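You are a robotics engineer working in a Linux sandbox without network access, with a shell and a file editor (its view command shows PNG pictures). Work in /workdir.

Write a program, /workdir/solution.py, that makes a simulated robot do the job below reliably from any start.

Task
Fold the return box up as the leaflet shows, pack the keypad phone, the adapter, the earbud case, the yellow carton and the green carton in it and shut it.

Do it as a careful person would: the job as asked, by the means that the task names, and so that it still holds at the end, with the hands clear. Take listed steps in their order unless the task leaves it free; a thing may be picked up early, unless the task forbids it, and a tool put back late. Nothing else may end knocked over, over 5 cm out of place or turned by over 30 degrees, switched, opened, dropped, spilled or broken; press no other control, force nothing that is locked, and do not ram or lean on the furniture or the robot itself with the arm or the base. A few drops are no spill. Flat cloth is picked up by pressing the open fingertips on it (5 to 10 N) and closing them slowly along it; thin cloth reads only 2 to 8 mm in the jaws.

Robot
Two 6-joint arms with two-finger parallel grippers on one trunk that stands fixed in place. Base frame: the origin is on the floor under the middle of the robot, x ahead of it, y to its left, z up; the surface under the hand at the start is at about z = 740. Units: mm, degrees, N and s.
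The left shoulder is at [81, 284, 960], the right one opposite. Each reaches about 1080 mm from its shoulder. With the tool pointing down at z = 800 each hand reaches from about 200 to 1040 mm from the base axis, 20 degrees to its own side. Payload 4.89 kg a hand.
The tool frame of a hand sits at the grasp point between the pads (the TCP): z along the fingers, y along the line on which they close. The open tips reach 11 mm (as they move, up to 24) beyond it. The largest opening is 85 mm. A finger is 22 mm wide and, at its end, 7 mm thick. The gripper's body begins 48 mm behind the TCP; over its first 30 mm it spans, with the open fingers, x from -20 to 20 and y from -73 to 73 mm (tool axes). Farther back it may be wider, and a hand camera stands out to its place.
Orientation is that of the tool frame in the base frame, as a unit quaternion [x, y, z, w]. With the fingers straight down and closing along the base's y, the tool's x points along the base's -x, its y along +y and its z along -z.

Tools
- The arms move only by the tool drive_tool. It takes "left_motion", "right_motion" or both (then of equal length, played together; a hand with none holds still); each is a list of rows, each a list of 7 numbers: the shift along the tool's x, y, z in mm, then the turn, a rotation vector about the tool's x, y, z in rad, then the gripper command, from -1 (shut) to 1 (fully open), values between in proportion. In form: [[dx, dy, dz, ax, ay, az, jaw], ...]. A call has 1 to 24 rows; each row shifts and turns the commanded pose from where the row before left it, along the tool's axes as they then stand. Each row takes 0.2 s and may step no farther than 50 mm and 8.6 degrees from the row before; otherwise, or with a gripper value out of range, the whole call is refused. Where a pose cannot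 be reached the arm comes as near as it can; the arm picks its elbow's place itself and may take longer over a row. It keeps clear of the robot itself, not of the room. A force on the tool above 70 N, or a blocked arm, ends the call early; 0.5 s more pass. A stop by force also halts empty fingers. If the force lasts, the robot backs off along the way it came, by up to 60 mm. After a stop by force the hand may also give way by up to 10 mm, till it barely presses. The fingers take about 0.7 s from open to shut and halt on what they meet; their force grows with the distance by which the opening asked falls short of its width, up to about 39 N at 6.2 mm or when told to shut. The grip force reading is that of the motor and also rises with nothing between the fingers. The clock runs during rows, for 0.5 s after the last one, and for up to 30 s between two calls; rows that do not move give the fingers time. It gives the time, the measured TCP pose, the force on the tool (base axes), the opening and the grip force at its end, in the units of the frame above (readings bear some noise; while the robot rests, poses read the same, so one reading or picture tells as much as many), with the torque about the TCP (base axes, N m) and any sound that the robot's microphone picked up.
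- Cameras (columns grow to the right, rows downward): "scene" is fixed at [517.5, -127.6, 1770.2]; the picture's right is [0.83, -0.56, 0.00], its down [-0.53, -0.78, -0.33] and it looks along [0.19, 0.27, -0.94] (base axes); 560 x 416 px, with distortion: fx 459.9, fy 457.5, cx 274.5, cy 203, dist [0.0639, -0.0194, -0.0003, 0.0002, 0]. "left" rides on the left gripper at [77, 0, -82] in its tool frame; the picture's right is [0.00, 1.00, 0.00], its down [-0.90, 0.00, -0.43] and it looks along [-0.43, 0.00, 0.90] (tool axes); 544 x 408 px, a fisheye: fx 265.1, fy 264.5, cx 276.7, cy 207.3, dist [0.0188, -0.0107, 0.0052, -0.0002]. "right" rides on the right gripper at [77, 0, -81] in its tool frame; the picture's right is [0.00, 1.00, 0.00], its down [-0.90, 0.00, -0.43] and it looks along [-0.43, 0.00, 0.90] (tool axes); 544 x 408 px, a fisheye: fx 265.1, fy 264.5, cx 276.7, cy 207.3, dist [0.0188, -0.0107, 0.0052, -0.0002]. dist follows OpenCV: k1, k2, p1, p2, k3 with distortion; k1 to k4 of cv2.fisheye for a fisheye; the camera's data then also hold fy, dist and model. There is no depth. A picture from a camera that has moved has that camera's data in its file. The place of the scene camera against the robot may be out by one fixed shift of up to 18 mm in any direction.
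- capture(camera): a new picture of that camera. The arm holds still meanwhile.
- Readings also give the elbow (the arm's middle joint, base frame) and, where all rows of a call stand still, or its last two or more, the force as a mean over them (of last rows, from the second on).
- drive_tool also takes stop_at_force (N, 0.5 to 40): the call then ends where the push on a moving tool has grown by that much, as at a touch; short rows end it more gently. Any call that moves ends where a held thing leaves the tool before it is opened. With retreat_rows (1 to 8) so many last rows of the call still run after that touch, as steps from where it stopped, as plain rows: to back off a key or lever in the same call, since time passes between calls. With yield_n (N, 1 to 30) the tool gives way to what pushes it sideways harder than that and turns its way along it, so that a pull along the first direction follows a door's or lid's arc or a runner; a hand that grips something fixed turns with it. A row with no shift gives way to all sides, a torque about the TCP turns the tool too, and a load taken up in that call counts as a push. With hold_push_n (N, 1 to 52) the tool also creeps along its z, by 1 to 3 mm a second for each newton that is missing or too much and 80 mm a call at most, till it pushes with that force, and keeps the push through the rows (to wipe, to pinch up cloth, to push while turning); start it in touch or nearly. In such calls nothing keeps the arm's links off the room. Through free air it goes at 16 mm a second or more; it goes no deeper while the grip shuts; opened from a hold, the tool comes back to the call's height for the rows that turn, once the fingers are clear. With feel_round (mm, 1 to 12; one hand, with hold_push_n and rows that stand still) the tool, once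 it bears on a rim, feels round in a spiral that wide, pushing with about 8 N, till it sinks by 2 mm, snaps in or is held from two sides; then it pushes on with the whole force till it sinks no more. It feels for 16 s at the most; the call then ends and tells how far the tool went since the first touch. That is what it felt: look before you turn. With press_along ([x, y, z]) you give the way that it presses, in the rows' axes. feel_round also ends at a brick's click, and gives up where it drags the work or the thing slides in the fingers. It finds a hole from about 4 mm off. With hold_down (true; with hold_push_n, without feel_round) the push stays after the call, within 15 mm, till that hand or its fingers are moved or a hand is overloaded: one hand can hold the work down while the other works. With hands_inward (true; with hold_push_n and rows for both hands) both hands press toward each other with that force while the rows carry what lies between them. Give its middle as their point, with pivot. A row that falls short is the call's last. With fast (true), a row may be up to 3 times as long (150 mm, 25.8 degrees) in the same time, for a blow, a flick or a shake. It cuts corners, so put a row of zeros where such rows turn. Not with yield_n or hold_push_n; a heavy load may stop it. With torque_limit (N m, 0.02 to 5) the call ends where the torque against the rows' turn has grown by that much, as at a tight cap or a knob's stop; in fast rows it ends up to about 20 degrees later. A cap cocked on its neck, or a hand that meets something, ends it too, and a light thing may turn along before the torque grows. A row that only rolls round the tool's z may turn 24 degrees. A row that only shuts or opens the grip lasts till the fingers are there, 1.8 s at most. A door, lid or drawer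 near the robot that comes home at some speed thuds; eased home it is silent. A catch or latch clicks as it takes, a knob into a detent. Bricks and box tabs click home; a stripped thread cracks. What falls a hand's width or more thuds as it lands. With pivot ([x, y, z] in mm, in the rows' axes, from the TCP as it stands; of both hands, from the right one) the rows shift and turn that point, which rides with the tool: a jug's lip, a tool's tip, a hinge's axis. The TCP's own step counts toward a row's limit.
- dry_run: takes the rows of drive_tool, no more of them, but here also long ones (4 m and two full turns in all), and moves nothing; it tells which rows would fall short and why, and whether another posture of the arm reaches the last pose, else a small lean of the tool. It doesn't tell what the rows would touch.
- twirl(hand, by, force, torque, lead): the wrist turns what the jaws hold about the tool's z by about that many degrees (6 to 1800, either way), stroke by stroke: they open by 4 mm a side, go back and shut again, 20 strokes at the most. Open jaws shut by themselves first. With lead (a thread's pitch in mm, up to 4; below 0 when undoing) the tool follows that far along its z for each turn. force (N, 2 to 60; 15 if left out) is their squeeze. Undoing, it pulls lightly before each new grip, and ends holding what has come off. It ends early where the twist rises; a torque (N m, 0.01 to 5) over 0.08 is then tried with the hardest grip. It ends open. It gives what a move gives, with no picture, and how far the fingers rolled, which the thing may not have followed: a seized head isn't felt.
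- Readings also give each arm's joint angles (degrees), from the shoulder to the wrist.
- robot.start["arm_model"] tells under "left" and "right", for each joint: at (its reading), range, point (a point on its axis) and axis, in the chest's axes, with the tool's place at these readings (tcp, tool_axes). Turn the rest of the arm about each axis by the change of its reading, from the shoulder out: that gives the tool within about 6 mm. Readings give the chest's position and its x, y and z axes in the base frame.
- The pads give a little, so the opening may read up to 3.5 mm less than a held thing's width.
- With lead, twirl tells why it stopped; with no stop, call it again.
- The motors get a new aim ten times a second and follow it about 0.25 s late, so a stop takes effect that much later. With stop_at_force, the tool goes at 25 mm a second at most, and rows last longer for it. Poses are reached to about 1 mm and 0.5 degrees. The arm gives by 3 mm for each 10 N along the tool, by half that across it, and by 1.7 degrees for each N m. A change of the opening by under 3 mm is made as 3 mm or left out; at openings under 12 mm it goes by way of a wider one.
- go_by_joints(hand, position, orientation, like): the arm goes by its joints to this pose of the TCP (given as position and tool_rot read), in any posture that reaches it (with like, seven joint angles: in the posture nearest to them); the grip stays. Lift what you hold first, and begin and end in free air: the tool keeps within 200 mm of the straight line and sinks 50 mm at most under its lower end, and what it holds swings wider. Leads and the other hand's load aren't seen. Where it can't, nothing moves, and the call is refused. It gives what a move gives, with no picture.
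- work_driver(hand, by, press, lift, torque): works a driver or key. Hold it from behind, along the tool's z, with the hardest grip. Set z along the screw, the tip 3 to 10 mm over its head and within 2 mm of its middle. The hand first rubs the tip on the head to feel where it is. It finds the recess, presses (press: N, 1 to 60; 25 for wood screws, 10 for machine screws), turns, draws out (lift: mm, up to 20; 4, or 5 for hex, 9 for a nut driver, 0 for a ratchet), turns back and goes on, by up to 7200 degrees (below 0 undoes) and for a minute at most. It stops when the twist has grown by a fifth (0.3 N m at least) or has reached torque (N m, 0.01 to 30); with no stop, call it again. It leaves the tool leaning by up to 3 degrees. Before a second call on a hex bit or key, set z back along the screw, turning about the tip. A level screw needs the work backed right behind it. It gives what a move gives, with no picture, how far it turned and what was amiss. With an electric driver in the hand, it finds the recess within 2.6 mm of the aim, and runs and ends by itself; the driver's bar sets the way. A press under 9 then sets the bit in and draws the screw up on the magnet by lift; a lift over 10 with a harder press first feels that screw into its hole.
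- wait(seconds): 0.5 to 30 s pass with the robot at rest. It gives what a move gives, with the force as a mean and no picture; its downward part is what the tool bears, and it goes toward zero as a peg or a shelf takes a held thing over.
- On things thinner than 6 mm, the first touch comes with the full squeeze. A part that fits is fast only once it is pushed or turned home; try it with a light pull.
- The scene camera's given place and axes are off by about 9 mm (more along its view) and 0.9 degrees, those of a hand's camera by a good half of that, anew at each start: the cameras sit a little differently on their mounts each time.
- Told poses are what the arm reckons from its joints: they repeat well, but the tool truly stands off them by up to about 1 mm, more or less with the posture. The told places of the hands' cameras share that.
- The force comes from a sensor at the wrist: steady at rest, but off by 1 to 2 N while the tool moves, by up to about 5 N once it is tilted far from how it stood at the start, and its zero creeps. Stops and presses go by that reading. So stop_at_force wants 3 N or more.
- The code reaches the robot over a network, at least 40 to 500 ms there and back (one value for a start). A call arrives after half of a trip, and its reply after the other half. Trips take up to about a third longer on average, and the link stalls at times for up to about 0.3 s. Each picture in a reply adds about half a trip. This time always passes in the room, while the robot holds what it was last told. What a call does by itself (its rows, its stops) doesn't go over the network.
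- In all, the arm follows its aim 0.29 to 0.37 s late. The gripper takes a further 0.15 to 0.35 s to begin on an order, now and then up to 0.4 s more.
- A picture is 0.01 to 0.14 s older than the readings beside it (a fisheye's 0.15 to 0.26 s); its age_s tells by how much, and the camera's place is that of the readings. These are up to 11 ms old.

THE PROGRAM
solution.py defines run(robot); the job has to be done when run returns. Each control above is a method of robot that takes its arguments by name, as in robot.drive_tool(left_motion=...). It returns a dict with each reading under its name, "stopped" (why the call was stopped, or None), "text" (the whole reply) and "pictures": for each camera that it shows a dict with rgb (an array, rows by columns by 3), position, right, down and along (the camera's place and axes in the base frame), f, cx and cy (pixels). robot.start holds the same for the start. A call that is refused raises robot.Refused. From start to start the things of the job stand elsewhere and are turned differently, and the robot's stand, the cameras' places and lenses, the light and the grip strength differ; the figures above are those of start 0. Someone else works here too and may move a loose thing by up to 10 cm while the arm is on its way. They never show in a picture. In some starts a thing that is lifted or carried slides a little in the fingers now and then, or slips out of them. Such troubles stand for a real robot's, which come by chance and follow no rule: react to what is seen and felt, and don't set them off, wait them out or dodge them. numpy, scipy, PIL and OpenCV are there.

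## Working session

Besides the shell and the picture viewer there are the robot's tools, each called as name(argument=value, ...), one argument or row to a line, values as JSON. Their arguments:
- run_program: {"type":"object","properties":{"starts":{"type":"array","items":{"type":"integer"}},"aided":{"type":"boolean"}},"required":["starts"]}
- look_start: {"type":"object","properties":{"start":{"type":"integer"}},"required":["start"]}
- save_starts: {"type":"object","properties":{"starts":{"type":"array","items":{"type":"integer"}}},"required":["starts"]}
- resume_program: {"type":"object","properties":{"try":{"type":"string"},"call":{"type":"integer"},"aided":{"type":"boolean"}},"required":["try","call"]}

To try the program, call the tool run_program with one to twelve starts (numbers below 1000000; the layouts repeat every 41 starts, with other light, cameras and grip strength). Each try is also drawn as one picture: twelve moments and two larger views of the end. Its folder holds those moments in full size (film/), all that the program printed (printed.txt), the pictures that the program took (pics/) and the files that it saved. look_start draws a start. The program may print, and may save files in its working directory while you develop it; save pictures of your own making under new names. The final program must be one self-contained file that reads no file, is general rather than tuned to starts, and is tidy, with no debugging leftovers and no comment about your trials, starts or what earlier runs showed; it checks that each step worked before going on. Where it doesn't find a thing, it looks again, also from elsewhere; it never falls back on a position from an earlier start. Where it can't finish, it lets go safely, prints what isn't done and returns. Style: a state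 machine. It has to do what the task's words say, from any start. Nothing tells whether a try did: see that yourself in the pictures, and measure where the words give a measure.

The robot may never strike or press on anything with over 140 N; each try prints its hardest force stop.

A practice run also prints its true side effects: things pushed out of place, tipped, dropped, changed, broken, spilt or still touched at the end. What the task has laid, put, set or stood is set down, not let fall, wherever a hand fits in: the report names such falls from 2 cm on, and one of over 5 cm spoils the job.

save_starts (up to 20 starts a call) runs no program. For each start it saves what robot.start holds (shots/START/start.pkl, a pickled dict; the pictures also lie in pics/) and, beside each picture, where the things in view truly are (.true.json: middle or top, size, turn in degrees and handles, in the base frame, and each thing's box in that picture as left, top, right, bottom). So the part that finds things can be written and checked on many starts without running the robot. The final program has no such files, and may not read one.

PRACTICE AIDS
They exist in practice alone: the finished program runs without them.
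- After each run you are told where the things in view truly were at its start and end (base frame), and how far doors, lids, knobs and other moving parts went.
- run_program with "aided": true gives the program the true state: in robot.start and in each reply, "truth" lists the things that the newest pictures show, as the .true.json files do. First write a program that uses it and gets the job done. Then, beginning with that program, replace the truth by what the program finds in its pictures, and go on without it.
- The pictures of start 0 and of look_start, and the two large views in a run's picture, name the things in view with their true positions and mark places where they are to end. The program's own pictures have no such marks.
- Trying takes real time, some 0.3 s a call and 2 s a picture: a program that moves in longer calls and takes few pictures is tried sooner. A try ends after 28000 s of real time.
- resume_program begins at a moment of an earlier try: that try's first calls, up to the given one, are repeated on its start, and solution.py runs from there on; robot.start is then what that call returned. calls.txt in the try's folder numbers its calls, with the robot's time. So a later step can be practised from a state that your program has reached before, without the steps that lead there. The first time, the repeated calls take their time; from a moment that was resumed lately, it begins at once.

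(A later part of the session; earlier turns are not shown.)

```bash
cd /workdir && sed -n 1280,1700p solution.py
```

```text
            if not item.packed and beneath[cells_of(frame.origin[None])].all():
                item.frame = item.search(picture, tray, TABLE_Z + CARD + 17.5)[0] or frame

    # Picking and placing

    def blocks(self, item, spare=None):
        """All that stands about the item. With spare, the box as it will stand for packing, grown by so much."""
        blocks = [item_block(other) for other in self.items if other is not item]
        if spare is None and not self.stands_open:
            return blocks + box_blocks(self.box, FLAT_BLOCKS if self.lies_flat() else HALF_FOLDED_BLOCKS)
        return blocks + box_blocks(self.goal if self.lies_flat() else self.box, OPEN_BLOCKS, spare or 0.0)

    def is_free(self, points, blocks):
        """Whether these points keep off the blocks and off whatever stands at the back of the table."""
        unknown = (~self.table[cells_of(points)] & (points[:, 0] > self.goal.origin[0]) & (abs(points[:, 1]) < 470)
                   & (points[:, 2] < TABLE_Z + 150))
        return not unknown.any() and not any(strikes(points, block) for block in blocks)

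    def plan_grasp(self, item, frame, spare=None):
        """The best way to take the item if it lay at frame, or None.

        With spare it is to be packed: the tool must then be upright, and close as the berth needs it.
        """
        blocks, options = self.blocks(item, spare), []
        tilts = (0, 10, -10, 18, -18, 26, -26, 32, -32) if spare is None else (0,)
        for arm, axis, flip, tilt, slack in product(self.rig.arms, (0, 1), (0, 180), tilts, (14, 9)):
            spin = wrap(frame.yaw + 90 * axis - 90 + flip)
            if item.size[axis] + 9 > FULL_OPENING or abs(spin) > 125 or spare is not None and axis != item.grip_axis:
                continue
            turn = attitude(spin, tilt * ray(spin))
            tips = frame.origin + UP * (GRIP_HEIGHT + 11 * abs(sin(tilt)))
            opening = min(item.size[axis] + slack, FULL_OPENING)
            pose = Pose(tips - turn.apply(UP * tip_reach(item.size[axis])), turn, opening)
            hover = shifted(pose, turn.apply([-20, 0, -85]))
            reach = min(arm.reach_margin(pose), arm.reach_margin(hover))
            if reach > 14 + (spare or 0) / 2:
                cost = (3 * abs(tilt) + abs(spin) / 10 + max(0, arm.side * frame.origin[1]) + max(0, 40 - reach)
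                        + 20 * (axis != item.grip_axis) - 10 * slack)
                options.append((cost, Grasp(arm, axis, pose, hover)))
        for _, grasp in sorted(options, key=lambda option: option[0]):
            if self.is_free(np.concatenate([hand_points(grasp.pose), hand_points(grasp.hover)]), blocks):
                return grasp
        return None

    def way_over_lid(self, start, end):
        """The poses that take an empty hand to end without its brushing the raised lid."""
        lid = Block(self.box, (-140, 60, -np.inf), (140, 210, 165))
        if not self.stands_open or not strikes(swept_by_hand([start, end]), lid):
            return [end]
        return [*(shifted(pose, UP * max(0, TABLE_Z + 190 - pose.place[2])) for pose in (start, end)), end]

    def way_round_box(self, item, start, end):
        """The poses that take a loaded hand to end at one height, round the raised lid if that is in the way."""
        ways = [[end]]
        for out in (215, 260):
            x = out * np.sign(self.box.to_local(start.place)[0])
            ways.append([*(start._replace(place=self.box.to_base((x, *self.box.to_local(pose.place)[1:])))
                           for pose in (start, end)), end])
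        lid = [block for block in self.blocks(item) if block.high[2] > 100]
        room = max(item.size) - 30
        for way in ways:
            swept = swept_by_hand([pose._replace(opening=room) for pose in (start, *way)])
            if not any(strikes(swept, block) for block in lid):
                return way
        return ways[0]

    def pick(self, item, spare=None):
        """Looks at the item from close by and grips it. Returns the grasp, or None if it needs another one."""
        grasp = self.plan_grasp(item, item.frame, spare)
        arm, expected = grasp.arm, item.frame
        item.attempts += 1
        self.withdraw(self.rig.arm(-arm.side))
        arm.travel(*self.way_over_lid(arm.aim, grasp.hover))
        picture, = self.look(arm)
        frame, score = item.search(picture, on_map(item.footprint(), margin=40), expected.origin[2])
        if score < (0.3 if self.in_tray(item) and item.colour != "black" else 0.45):
            if not self.in_tray(item):
                self.find_items([item], [picture])
            raise Trouble(f"the {item.name} isn't where it was")
        item.frame = frame
        grasp = self.plan_grasp(item, frame, spare)
        if (not grasp or grasp.arm is not arm or np.linalg.norm(frame.origin - expected.origin) > 15
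                or np.degrees((grasp.pose.turn * arm.aim.turn.inv()).magnitude()) > 30):
            return None
        arm.travel(shifted(grasp.pose, grasp.pose.turn.apply(-UP * (45 if self.in_tray(item) else 26))))
        if arm.touch(grasp.pose, 5) and height_over(arm, grasp.pose) > 4:
            raise Trouble(f"a finger met something on its way down to the {item.name}")
        arm.grip(0)
        if not -5.5 < arm.width - item.size[grasp.axis] < 2.5:
            raise Trouble(f"the {item.name} isn't squarely in the fingers")
        arm.load, item.attempts = item, 0
        return grasp

    def parking_place(self, item, grasp):
        """The nearest spot out of the box's way from which the item in this grasp can be packed later on."""
        radius = np.hypot(*item.size[:2]) / 2
        others = on_map(*(other.footprint() for other in self.items if other is not item))
        room = np.minimum(distance_to(~self.table | others) - 26, distance_to(self.keep_clear()) - 6) - radius
        cost = (np.linalg.norm(GRID - item.frame.origin[:2], axis=-1) + 50 * np.maximum(0, -room)
                + 20 * np.maximum(0, np.linalg.norm(GRID - grasp.arm.shoulder[:2], axis=-1) - 860)
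                + 20 * np.maximum(0, grasp.arm.side * GRID[..., 1]))
        spots = []
        for _ in range(30):
            spots.append(Frame(*GRID[np.unravel_index(cost.argmin(), cost.shape)], TABLE_Z, item.frame.yaw))
            end = shifted(grasp.pose, spots[-1].origin - item.frame.origin)
            if self.is_free(hand_points(end), self.blocks(item)) and self.plan_grasp(item, spots[-1], spare=25):
                return spots[-1]
            cost[np.linalg.norm(GRID - spots[-1].origin[:2], axis=-1) < 20] = np.inf
        return spots[0]

    def park(self, item, grasp):
        """Sets the gripped item down on the table, out of the box's way."""
        spot = self.parking_place(item, grasp)
        end = shifted(grasp.pose, spot.origin - item.frame.origin)
        height = 30 if self.lies_flat() else CARRY_HEIGHT + 8 * self.in_tray(item)
        raised = shifted(grasp.pose, UP * (TABLE_Z + height - item.frame.origin[2]))
        carry(grasp.arm, [raised, *self.way_round_box(item, raised, shifted(end, UP * height))], end)
        item.frame = spot
        release(grasp.arm)

    def stow(self, item, grasp):
        """Takes the gripped item in over a side wall and sets it down in its berth."""
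        spins = (-90, 90) if item.berth_closing else (0,)
        turn = min((self.box.attitude(spin) for spin in spins),
                   key=lambda turn: abs(spin_and_lean(turn)[0] - spin_and_lean(grasp.pose.turn)[0]))
        height = grasp.pose.place[2] - item.frame.origin[2]
        side = np.sign(self.box.to_local(item.frame.origin)[0])
        raised = shifted(grasp.pose, UP * CARRY_HEIGHT)
        gate, over, end = (Pose(self.box.to_base((x, item.berth[1], height + z)), turn, 0) for x, z in (
            (215 * side, CARRY_HEIGHT), (item.berth[0], CARRY_HEIGHT), (item.berth[0], CARD)))
        is_down = carry(grasp.arm, [raised, *self.way_round_box(item, raised, gate), over], end)
        item.frame = item.berth_in(self.box)
        if is_down:
            release(grasp.arm)
            item.packed = True
        else:
            print(f"The {item.name} came down on something, and is taken out again.")
            self.park(item, grasp._replace(pose=end))

    def plan_drag(self, item, shift):
        """An arm and its fingertips' pose on the item's top for drawing it by shift, or None."""
        top = Frame(*item.frame.origin + UP * item.size[2], self.goal.yaw)
        blocks = self.blocks(item)
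        for (outward, back), arm in product(((0, 0), (20, 0), (0, -25), (25, -25)),
                                            sorted(self.rig.arms, key=lambda arm: arm.side * top.origin[1])):
            pose = top.finger((0, 0, 0), 0, (outward * arm.side, back), (np.sign(outward) * arm.side, np.sign(back)))
            way = [shifted(pose, UP * 60), pose, shifted(pose, shift)]
            if min(map(arm.reach_margin, way)) > 14 and self.is_free(swept_by_hand(way), blocks):
                return arm, pose
        return None

    def drag(self, item):
        """Draws the item by its top to where the fingers can get round it; tells whether there is such a place."""
        rim = item.frame.to_base(np.column_stack([item.outline.points - 4 * item.outline.normals,
                                                  np.full(len(item.outline.points), 2.0)]))
        blocks = self.blocks(item)
        touching = [strikes(rim, block) for block in blocks]
        floor = UP * (TABLE_Z + CARD * self.in_tray(item) - item.frame.origin[2])
        for length, angle in product((25, 40, 60, 80, 110, 140), range(0, 360, 30)):
            shift = np.array([*length * ray(self.box.yaw + angle), 0])
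            there = Frame(*item.frame.origin + shift + floor, item.frame.yaw)
            if (self.table[cells_of(rim + 1.3 * shift)].all() and self.is_free(rim + shift + floor, blocks)
                    and self.is_free(rim + shift / 2, [block for block, met in zip(blocks, touching) if not met])
                    and self.plan_grasp(item, there) and (plan := self.plan_drag(item, shift))):
                arm, pose = plan
                self.withdraw(self.rig.arm(-arm.side))
                arm.travel(*self.way_over_lid(arm.aim, shifted(pose, UP * 60)))
                item.attempts = 0
                draw_along(arm, pose, shift)
                item.frame = there
                return True
        return False

    def fetch(self, item, to_pack):
        """Takes the item into the box if to_pack and it can be gripped for that, else to a better place."""
        if item.attempts < 4:
            for spare, put in ((0, self.stow), (None, self.park))[not to_pack:]:
                if self.plan_grasp(item, item.frame, spare):
                    grasp = self.pick(item, spare)
                    return grasp and put(item, grasp)
        if self.drag(item):
            return None
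        item.attempts = 0
        if self.in_tray(item):
            print(f"The {item.name} can't be put straight, and stays where it lies in the box.")
            item.berth, item.berth_yaw = self.box.to_local(item.frame.origin)[:2], item.frame.yaw - self.box.yaw
            item.packed = True
            return None
        self.find_items([item])
        raise Trouble(f"there is no way to grip the {item.name}")

    # Steering the blank

    def course(self, turn):
        """The frames that the blank passes through: first to its goal, then round by turn about its middle."""
        start, end = (frame.to_base(BLANK_MIDDLE) for frame in (self.box, self.goal))
        stations = [(middle, 0) for middle in np.linspace(start, end, 2 + int(np.linalg.norm(end - start) / 15))]
        stations += [(end, angle) for angle in np.linspace(0, turn, 2 + int(abs(turn) / 5))[1:]]
        return [Frame(*Frame(*middle, self.box.yaw + angle).to_base(np.negative(BLANK_MIDDLE)), self.box.yaw + angle)
                for middle, angle in stations]

    def keep_clear(self):
        """The cells that the blank and the fingers will pass over."""
        if not self.lies_flat():
            return on_map(self.box.to_base(WORK_ZONE))
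        course = self.course(wrap(self.goal.yaw - self.box.yaw))
        return (on_map(*(frame.to_base(BLANK_SHAPE) for frame in course), margin=14)
                | on_map(*(frame.to_base(WORK_ZONE) for frame in (course[0], self.goal))))

    def in_way(self):
        keep_clear = self.keep_clear()
        return [item for item in self.items if (on_map(item.footprint()) & keep_clear).any()]

    def at_goal(self):
        across, along, _ = self.goal.to_local(self.box.origin)
        return abs(across) < 15 and -12 < along < 8 and abs(wrap(self.box.yaw - self.goal.yaw)) < 4

    # Folding

    def hold_for(self, worker, spot):
        """Has the other hand hold the blank down at this spot, and the worker look at it."""
        holder = self.rig.arm(-worker.side)
        if not (holder.holding_down and self.spot_held == spot):
            if holder.holding_down:
                holder.lift(80)
            elif not worker.holding_down:
                self.withdraw(holder)
                self.watch_box(worker, VIEWS[spot])
                self.withdraw(worker)
            if worker.holding_down:
                worker.lift(80)
            worker.travel(self.viewpoint(worker, VIEWS[spot]))
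            hold_flat(holder, self.box, spot)
            self.spot_held = spot
        held = self.box.to_base(spot[:2])
        self.watch_box(worker, VIEWS[spot])
        if np.linalg.norm(self.box.to_base(spot[:2]) - held) > 15:
            raise Trouble("the blank was moved")

    def fold(self, name, worker, spot, crease, rims, gone):
        """Makes a fold unless it is made. It leaves these rims in view, and bares the table at the points gone."""
        if name not in self.done:
            self.hold_for(worker, spot)
            self.rims = rims
            crease(worker, self.box)
            worker.travel(self.viewpoint(worker, VIEWS[spot]))
            if not self.shows_table(*self.look(worker), gone, worker.side):
                raise Trouble(f"the {name} didn't stay folded")
            self.done.add(name)

    def is_tipped(self):
        self.left.travel(self.viewpoint(self.left, OVER_TRAY))
        return self.shows_table(*self.look(self.left), UNDER_FRONT_WALL)

    # States

    def survey(self):
        """Finds the blank, corrects the cameras by it, and maps the table and the things."""
        for overview in self.overviews():
            self.box, seen = search_blank(overview)
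            if seen > 0.35:
                break
        else:
            raise Trouble("the blank isn't in view")
        x, y, _ = self.box.to_base(BLANK_MIDDLE)
        close = []
        for arm in self.rig.arms:
            self.withdraw(self.rig.arm(-arm.side))
            for out, height, spin in ((60, 260, 80), (20, 200, 0), (20, 280, -70)):
                arm.travel(Pose(np.array([min(x - 50, 710), y / 2 - out * arm.side, TABLE_Z + height]),
                                attitude(spin * arm.side), 0))
                close += self.look(arm)
        self.withdraw(self.right)
        outline = box_outline(both(*FLAT_BLANK))
        self.box, seen = fit_outline(overview + close, outline, self.box, reaches=(14, 8, 4, 2, 2), calibrate=True)
        if seen.mean() < 0.5 or share_bare(close, outline, self.box) > 0.1:
            raise Trouble("the pictures of the blank don't agree")
        self.table, edge = table_top(overview, self.box.to_base(BLANK_SHAPE))
        behind = GRID[~self.table & (GRID[..., 0] > edge + 200) & (abs(GRID[..., 1]) < 160), 0].min(initial=np.inf)
        self.goal = Frame(max(edge + 75, min(max(edge + 95, 620), behind - 300, 700)), 0, TABLE_Z, -90)
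        self.find_items(self.items, overview + close)
        return "clear"

    def regroup(self):
        """After trouble with the blank: finds it and the things anew, since one of them may have been moved."""
        pictures = next((pictures for pictures in self.overviews() if self.fit_box(pictures)), None)
        if not pictures:
            raise Trouble("the box can't be made out")
        self.withdraw(*self.rig.arms)
        self.find_items(self.items, pictures)
        return "clear"

    def clear(self):
        """Parks what lies in the blank's way, and what would be out of reach behind the raised lid."""
        items = self.in_way()
        if self.lies_flat():
            items += [item for item in self.items if not self.plan_grasp(item, item.frame, spare=15)]
        if not items:
            return self.state_after_clearing
        self.fetch(next((item for item in items if self.plan_grasp(item, item.frame)), items[0]), to_pack=False)
        return "clear"

    def steer(self):
        """Slides and turns the blank to where both hands reach all of it."""
        self.withdraw(self.left)
        picture = self.watch_box(self.right, OVER_TRAY)
        for item in self.items:
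            self.find_item(item, [picture])
        if self.in_way():
            return "clear"
        if self.at_goal():
            return "sides"
        turn = wrap(self.goal.yaw - self.box.yaw)
        slants = {heading: wrap(heading - turn) for heading in range(0, 360, 90)}
        strokes = {heading: np.clip(turn, -STEER_SLANT - slant, STEER_SLANT - slant)
                   for heading, slant in slants.items() if abs(slant) <= STEER_SLANT}
        heading = max(strokes, key=lambda heading: abs(strokes[heading]))
        course = self.course(strokes[heading])
        slide_blank(self.rig, course, heading)
        self.box = course[-1]
        return "steer"

    def sides(self):
        for arm in (self.right, self.left):
            self.fold(f"{arm.name} side", arm, ON_BOTTOM, crease_side,
                      self.rims - own(arm, "side", "front ear", "back ear"), patch((140, 148, 156), range(-45, 46, 15)))
        return "ears"

    def ears(self):
        for arm, (name, end) in product((self.left, self.right), (("back ear", 1), ("front ear", -1))):
            self.fold(f"{arm.name} {name}", arm, ON_BOTTOM, partial(crease_ear, end=end), self.rims,
                      patch(range(130, 143, 2), (67 * end, 70 * end), (15, 25)))
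        return "front_wall"

    def front_wall(self):
        if self.rig.clicks < 2:
            self.hold_for(self.right, ON_BOTTOM)
            self.rims -= both("inner wall", "flat front wall")
            lift_front_wall(self.right, self.box)
            roll_front_wall(self.right, self.box)
            pinch_front_wall(self.right, self.left, self.box)
            if not self.left.holding_down:
                self.withdraw(self.left)
        for x in (55, 75, 20):
            if self.rig.clicks < 2:
                seat_tabs(self.right, self.box, x)
        if self.rig.clicks < 2:
            raise Trouble("the tabs didn't click home")
        self.rims |= TRAY_RIMS
        self.watch_box(self.right, VIEWS[ON_BOTTOM])
        return "back_wall"

    def back_wall(self):
        self.fold("back wall", self.right, ON_LID, crease_back_wall, both("wing", "flap"), UNDER_FRONT_WALL)
        return "flap"

    def flap(self):
        self.hold_for(self.right, ON_LID)
        self.rims -= both("flap")
        crease_flap(self.right, self.box)
        self.rims |= both("raised flap")
        return "wings"

    def wings(self):
        for arm in (self.right, self.left):
            rims = self.rims - own(arm, "wing") | own(arm, "raised wing")
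            self.fold(f"{arm.name} wing", arm, ON_LID, crease_wing, rims, patch((136, 141, 146), range(150, 191, 10)))
        return "level"

    def level(self):
        """Sets the tray down on its bottom, unless an interrupted go at that has left it there."""
        self.withdraw(self.right)
        if "tray" not in self.done or self.is_tipped():
            self.watch_box(self.left, VIEWS[ON_LID])
            self.done.add("tray")
            level_tray(self.left, self.box)
            if self.is_tipped():
                raise Trouble("the tray is still tipped")
        self.rims, self.stands_open = TRAY_RIMS, True
        return "pack"

    def pack(self):
        """Looks into the box, then takes out what lies amiss there or packs the next item."""
        arm = min(self.rig.arms, key=lambda arm: np.linalg.norm(arm.aim.place - self.box.origin))
        picture = self.watch_box(arm, OVER_TRAY)
        for item in self.items:
            if self.in_tray(item, margin=50):
                self.inspect(item, picture)
        loose = sorted((item for item in self.items if not item.packed),
                       key=lambda item: -item.frame.origin[2] * self.in_tray(item))
        if not loose:
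            return "shut"
        self.fetch(loose[0], to_pack=not self.in_tray(loose[0]))
        return "pack"

    def shut(self):
        """Swings the lid over and tucks its flap in, then looks across the lid from low beside the box."""
        self.withdraw(self.left)
        self.watch_box(self.right, OVER_TRAY)
        self.right.travel(self.box.finger((110, 60, 200)))
        hold_front_wall(self.left, self.box)
        creased = "lid" in self.done
        self.done.add("lid")
        swing_lid(self.right, self.box, creased)
        tuck_flap(self.left, self.right, self.box)
        self.withdraw(self.left)
        self.right.travel(self.box.finger((150, 40, 110), 0, (20, 0)))
        picture, = self.look(self.right)
        self.withdraw(self.right)
        if picture.shows("card", self.box.to_base(patch(range(-90, 91, 6), range(-36, 37, 6), (44,)))).mean() < 0.8:
            raise Trouble("the lid sprang open")
        if not self.shows_table(picture, patch((-117,), range(-45, -14, 5), (51, 53, 55))):
            raise Trouble("the lid stands ajar")
        return None


def run(robot):
    Job(robot).run()
```

```bash
cd /workdir && grep -nE "open\(|truth|pickle|imwrite|imread|np\.save|np\.load|import os|import sys|TODO|debug|trial" solution.py; python -m pyflakes solution.py 2>&1 | head; ls; ls tries 2>/dev/null | tail -20
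```

```text
465:        def misses(trial):
466:            moved = Frame(*trial[:2], frame.origin[2], trial[2])
467:            return [((picture.project(moved.to_base(points), trial[slots[id(picture.mount)]] if calibrate else None)
470:        def errors(trial):
471:            return np.concatenate([*misses(trial), (trial[:3] - guess) / 50,
472:                                   *(trial[slot] / MOUNT_SPREAD for slot in slots.values())])
501:    trials = []
508:        trials.append((score.max(), Frame(*(frame.origin + shifts[score.argmax()]), yaw)))
509:    return max(trials, key=lambda trial: trial[0])[1]
599:        trials = []
609:            trials.append((score.max(), Frame(*(frame.origin + shifts[score.argmax()]), frame.yaw)))
610:        return max(trials, key=lambda trial: trial[0])
python3.13: No module named pyflakes
build.py
c217.pkl
col.py
crops.py
drop.py
drop_t.py
e1.py
e2.py
e3.py
e4.py
e5.py
e6.py
ed.py
ends.py
f.sh
final_080.py
final_097.py
geo.py
ib.py
last.sh
lib0.py
mont.py
mv.py
o41.py
ob.pkl
ob.py
old_survey.py
pics
prim.py
probe.py
r2.py
reach.py
rollstat.py
rs.py
runs
shots
show.py
solution.py
src
src_053
src_056
src_059
src_067
src_073
src_076
src_080
src_097
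st.py
start0
sum.sh
t1.py
tab.py
v
vi.py
vis0.py
vk.py
vm.py
vt.py
vt2.py
vt3.py
vt4.py
vt5.py
x10.py
x11.py
x12.py
x13.py
x6.py
x7.py
x8.py
x9.py
```

```bash
cd /workdir && ls runs | tail -14; for d in $(ls -d runs/097*/ runs/097*/*/ 2>/dev/null); do if [ -f $d/printed.txt ]; then echo "== $d"; cat $d/printed.txt; fi; done; md5sum solution.py
```

```text
095_start242
096_start242
097_start1203
097_start410
097_start412
097_start417
097_start423
097_start428
097_start430
097_start434
097_start439
097_start445
097_start447
097_start5678
== runs/097_start1203/
Trouble in clearing room for the blank: the earbud case slipped out of the fingers
The box is folded, packed and shut.
== runs/097_start410/
The box is folded, packed and shut.
== runs/097_start412/
The box is folded, packed and shut.
== runs/097_start417/
Trouble in packing the things: the green carton slipped out of the fingers
The box is folded, packed and shut.
== runs/097_start423/
Trouble in packing the things: the adapter slipped out of the fingers
Trouble in packing the things: the earbud case slipped out of the fingers
Trouble in packing the things: the yellow carton slipped out of the fingers
The box is folded, packed and shut.
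== runs/097_start428/
The box is folded, packed and shut.
== runs/097_start430/
The box is folded, packed and shut.
== runs/097_start434/
Trouble in clearing room for the blank: the earbud case isn't squarely in the fingers
The box is folded, packed and shut.
== runs/097_start439/
Trouble in packing the things: the keypad phone slipped out of the fingers
The box is folded, packed and shut.
== runs/097_start445/
The box is folded, packed and shut.
== runs/097_start447/
The box is folded, packed and shut.
== runs/097_start5678/
Trouble in folding the lid's flap: the flap slipped off the finger
The box is folded, packed and shut.
ed63d164e52cb5bfb7ca3917e804beca  solution.py
```

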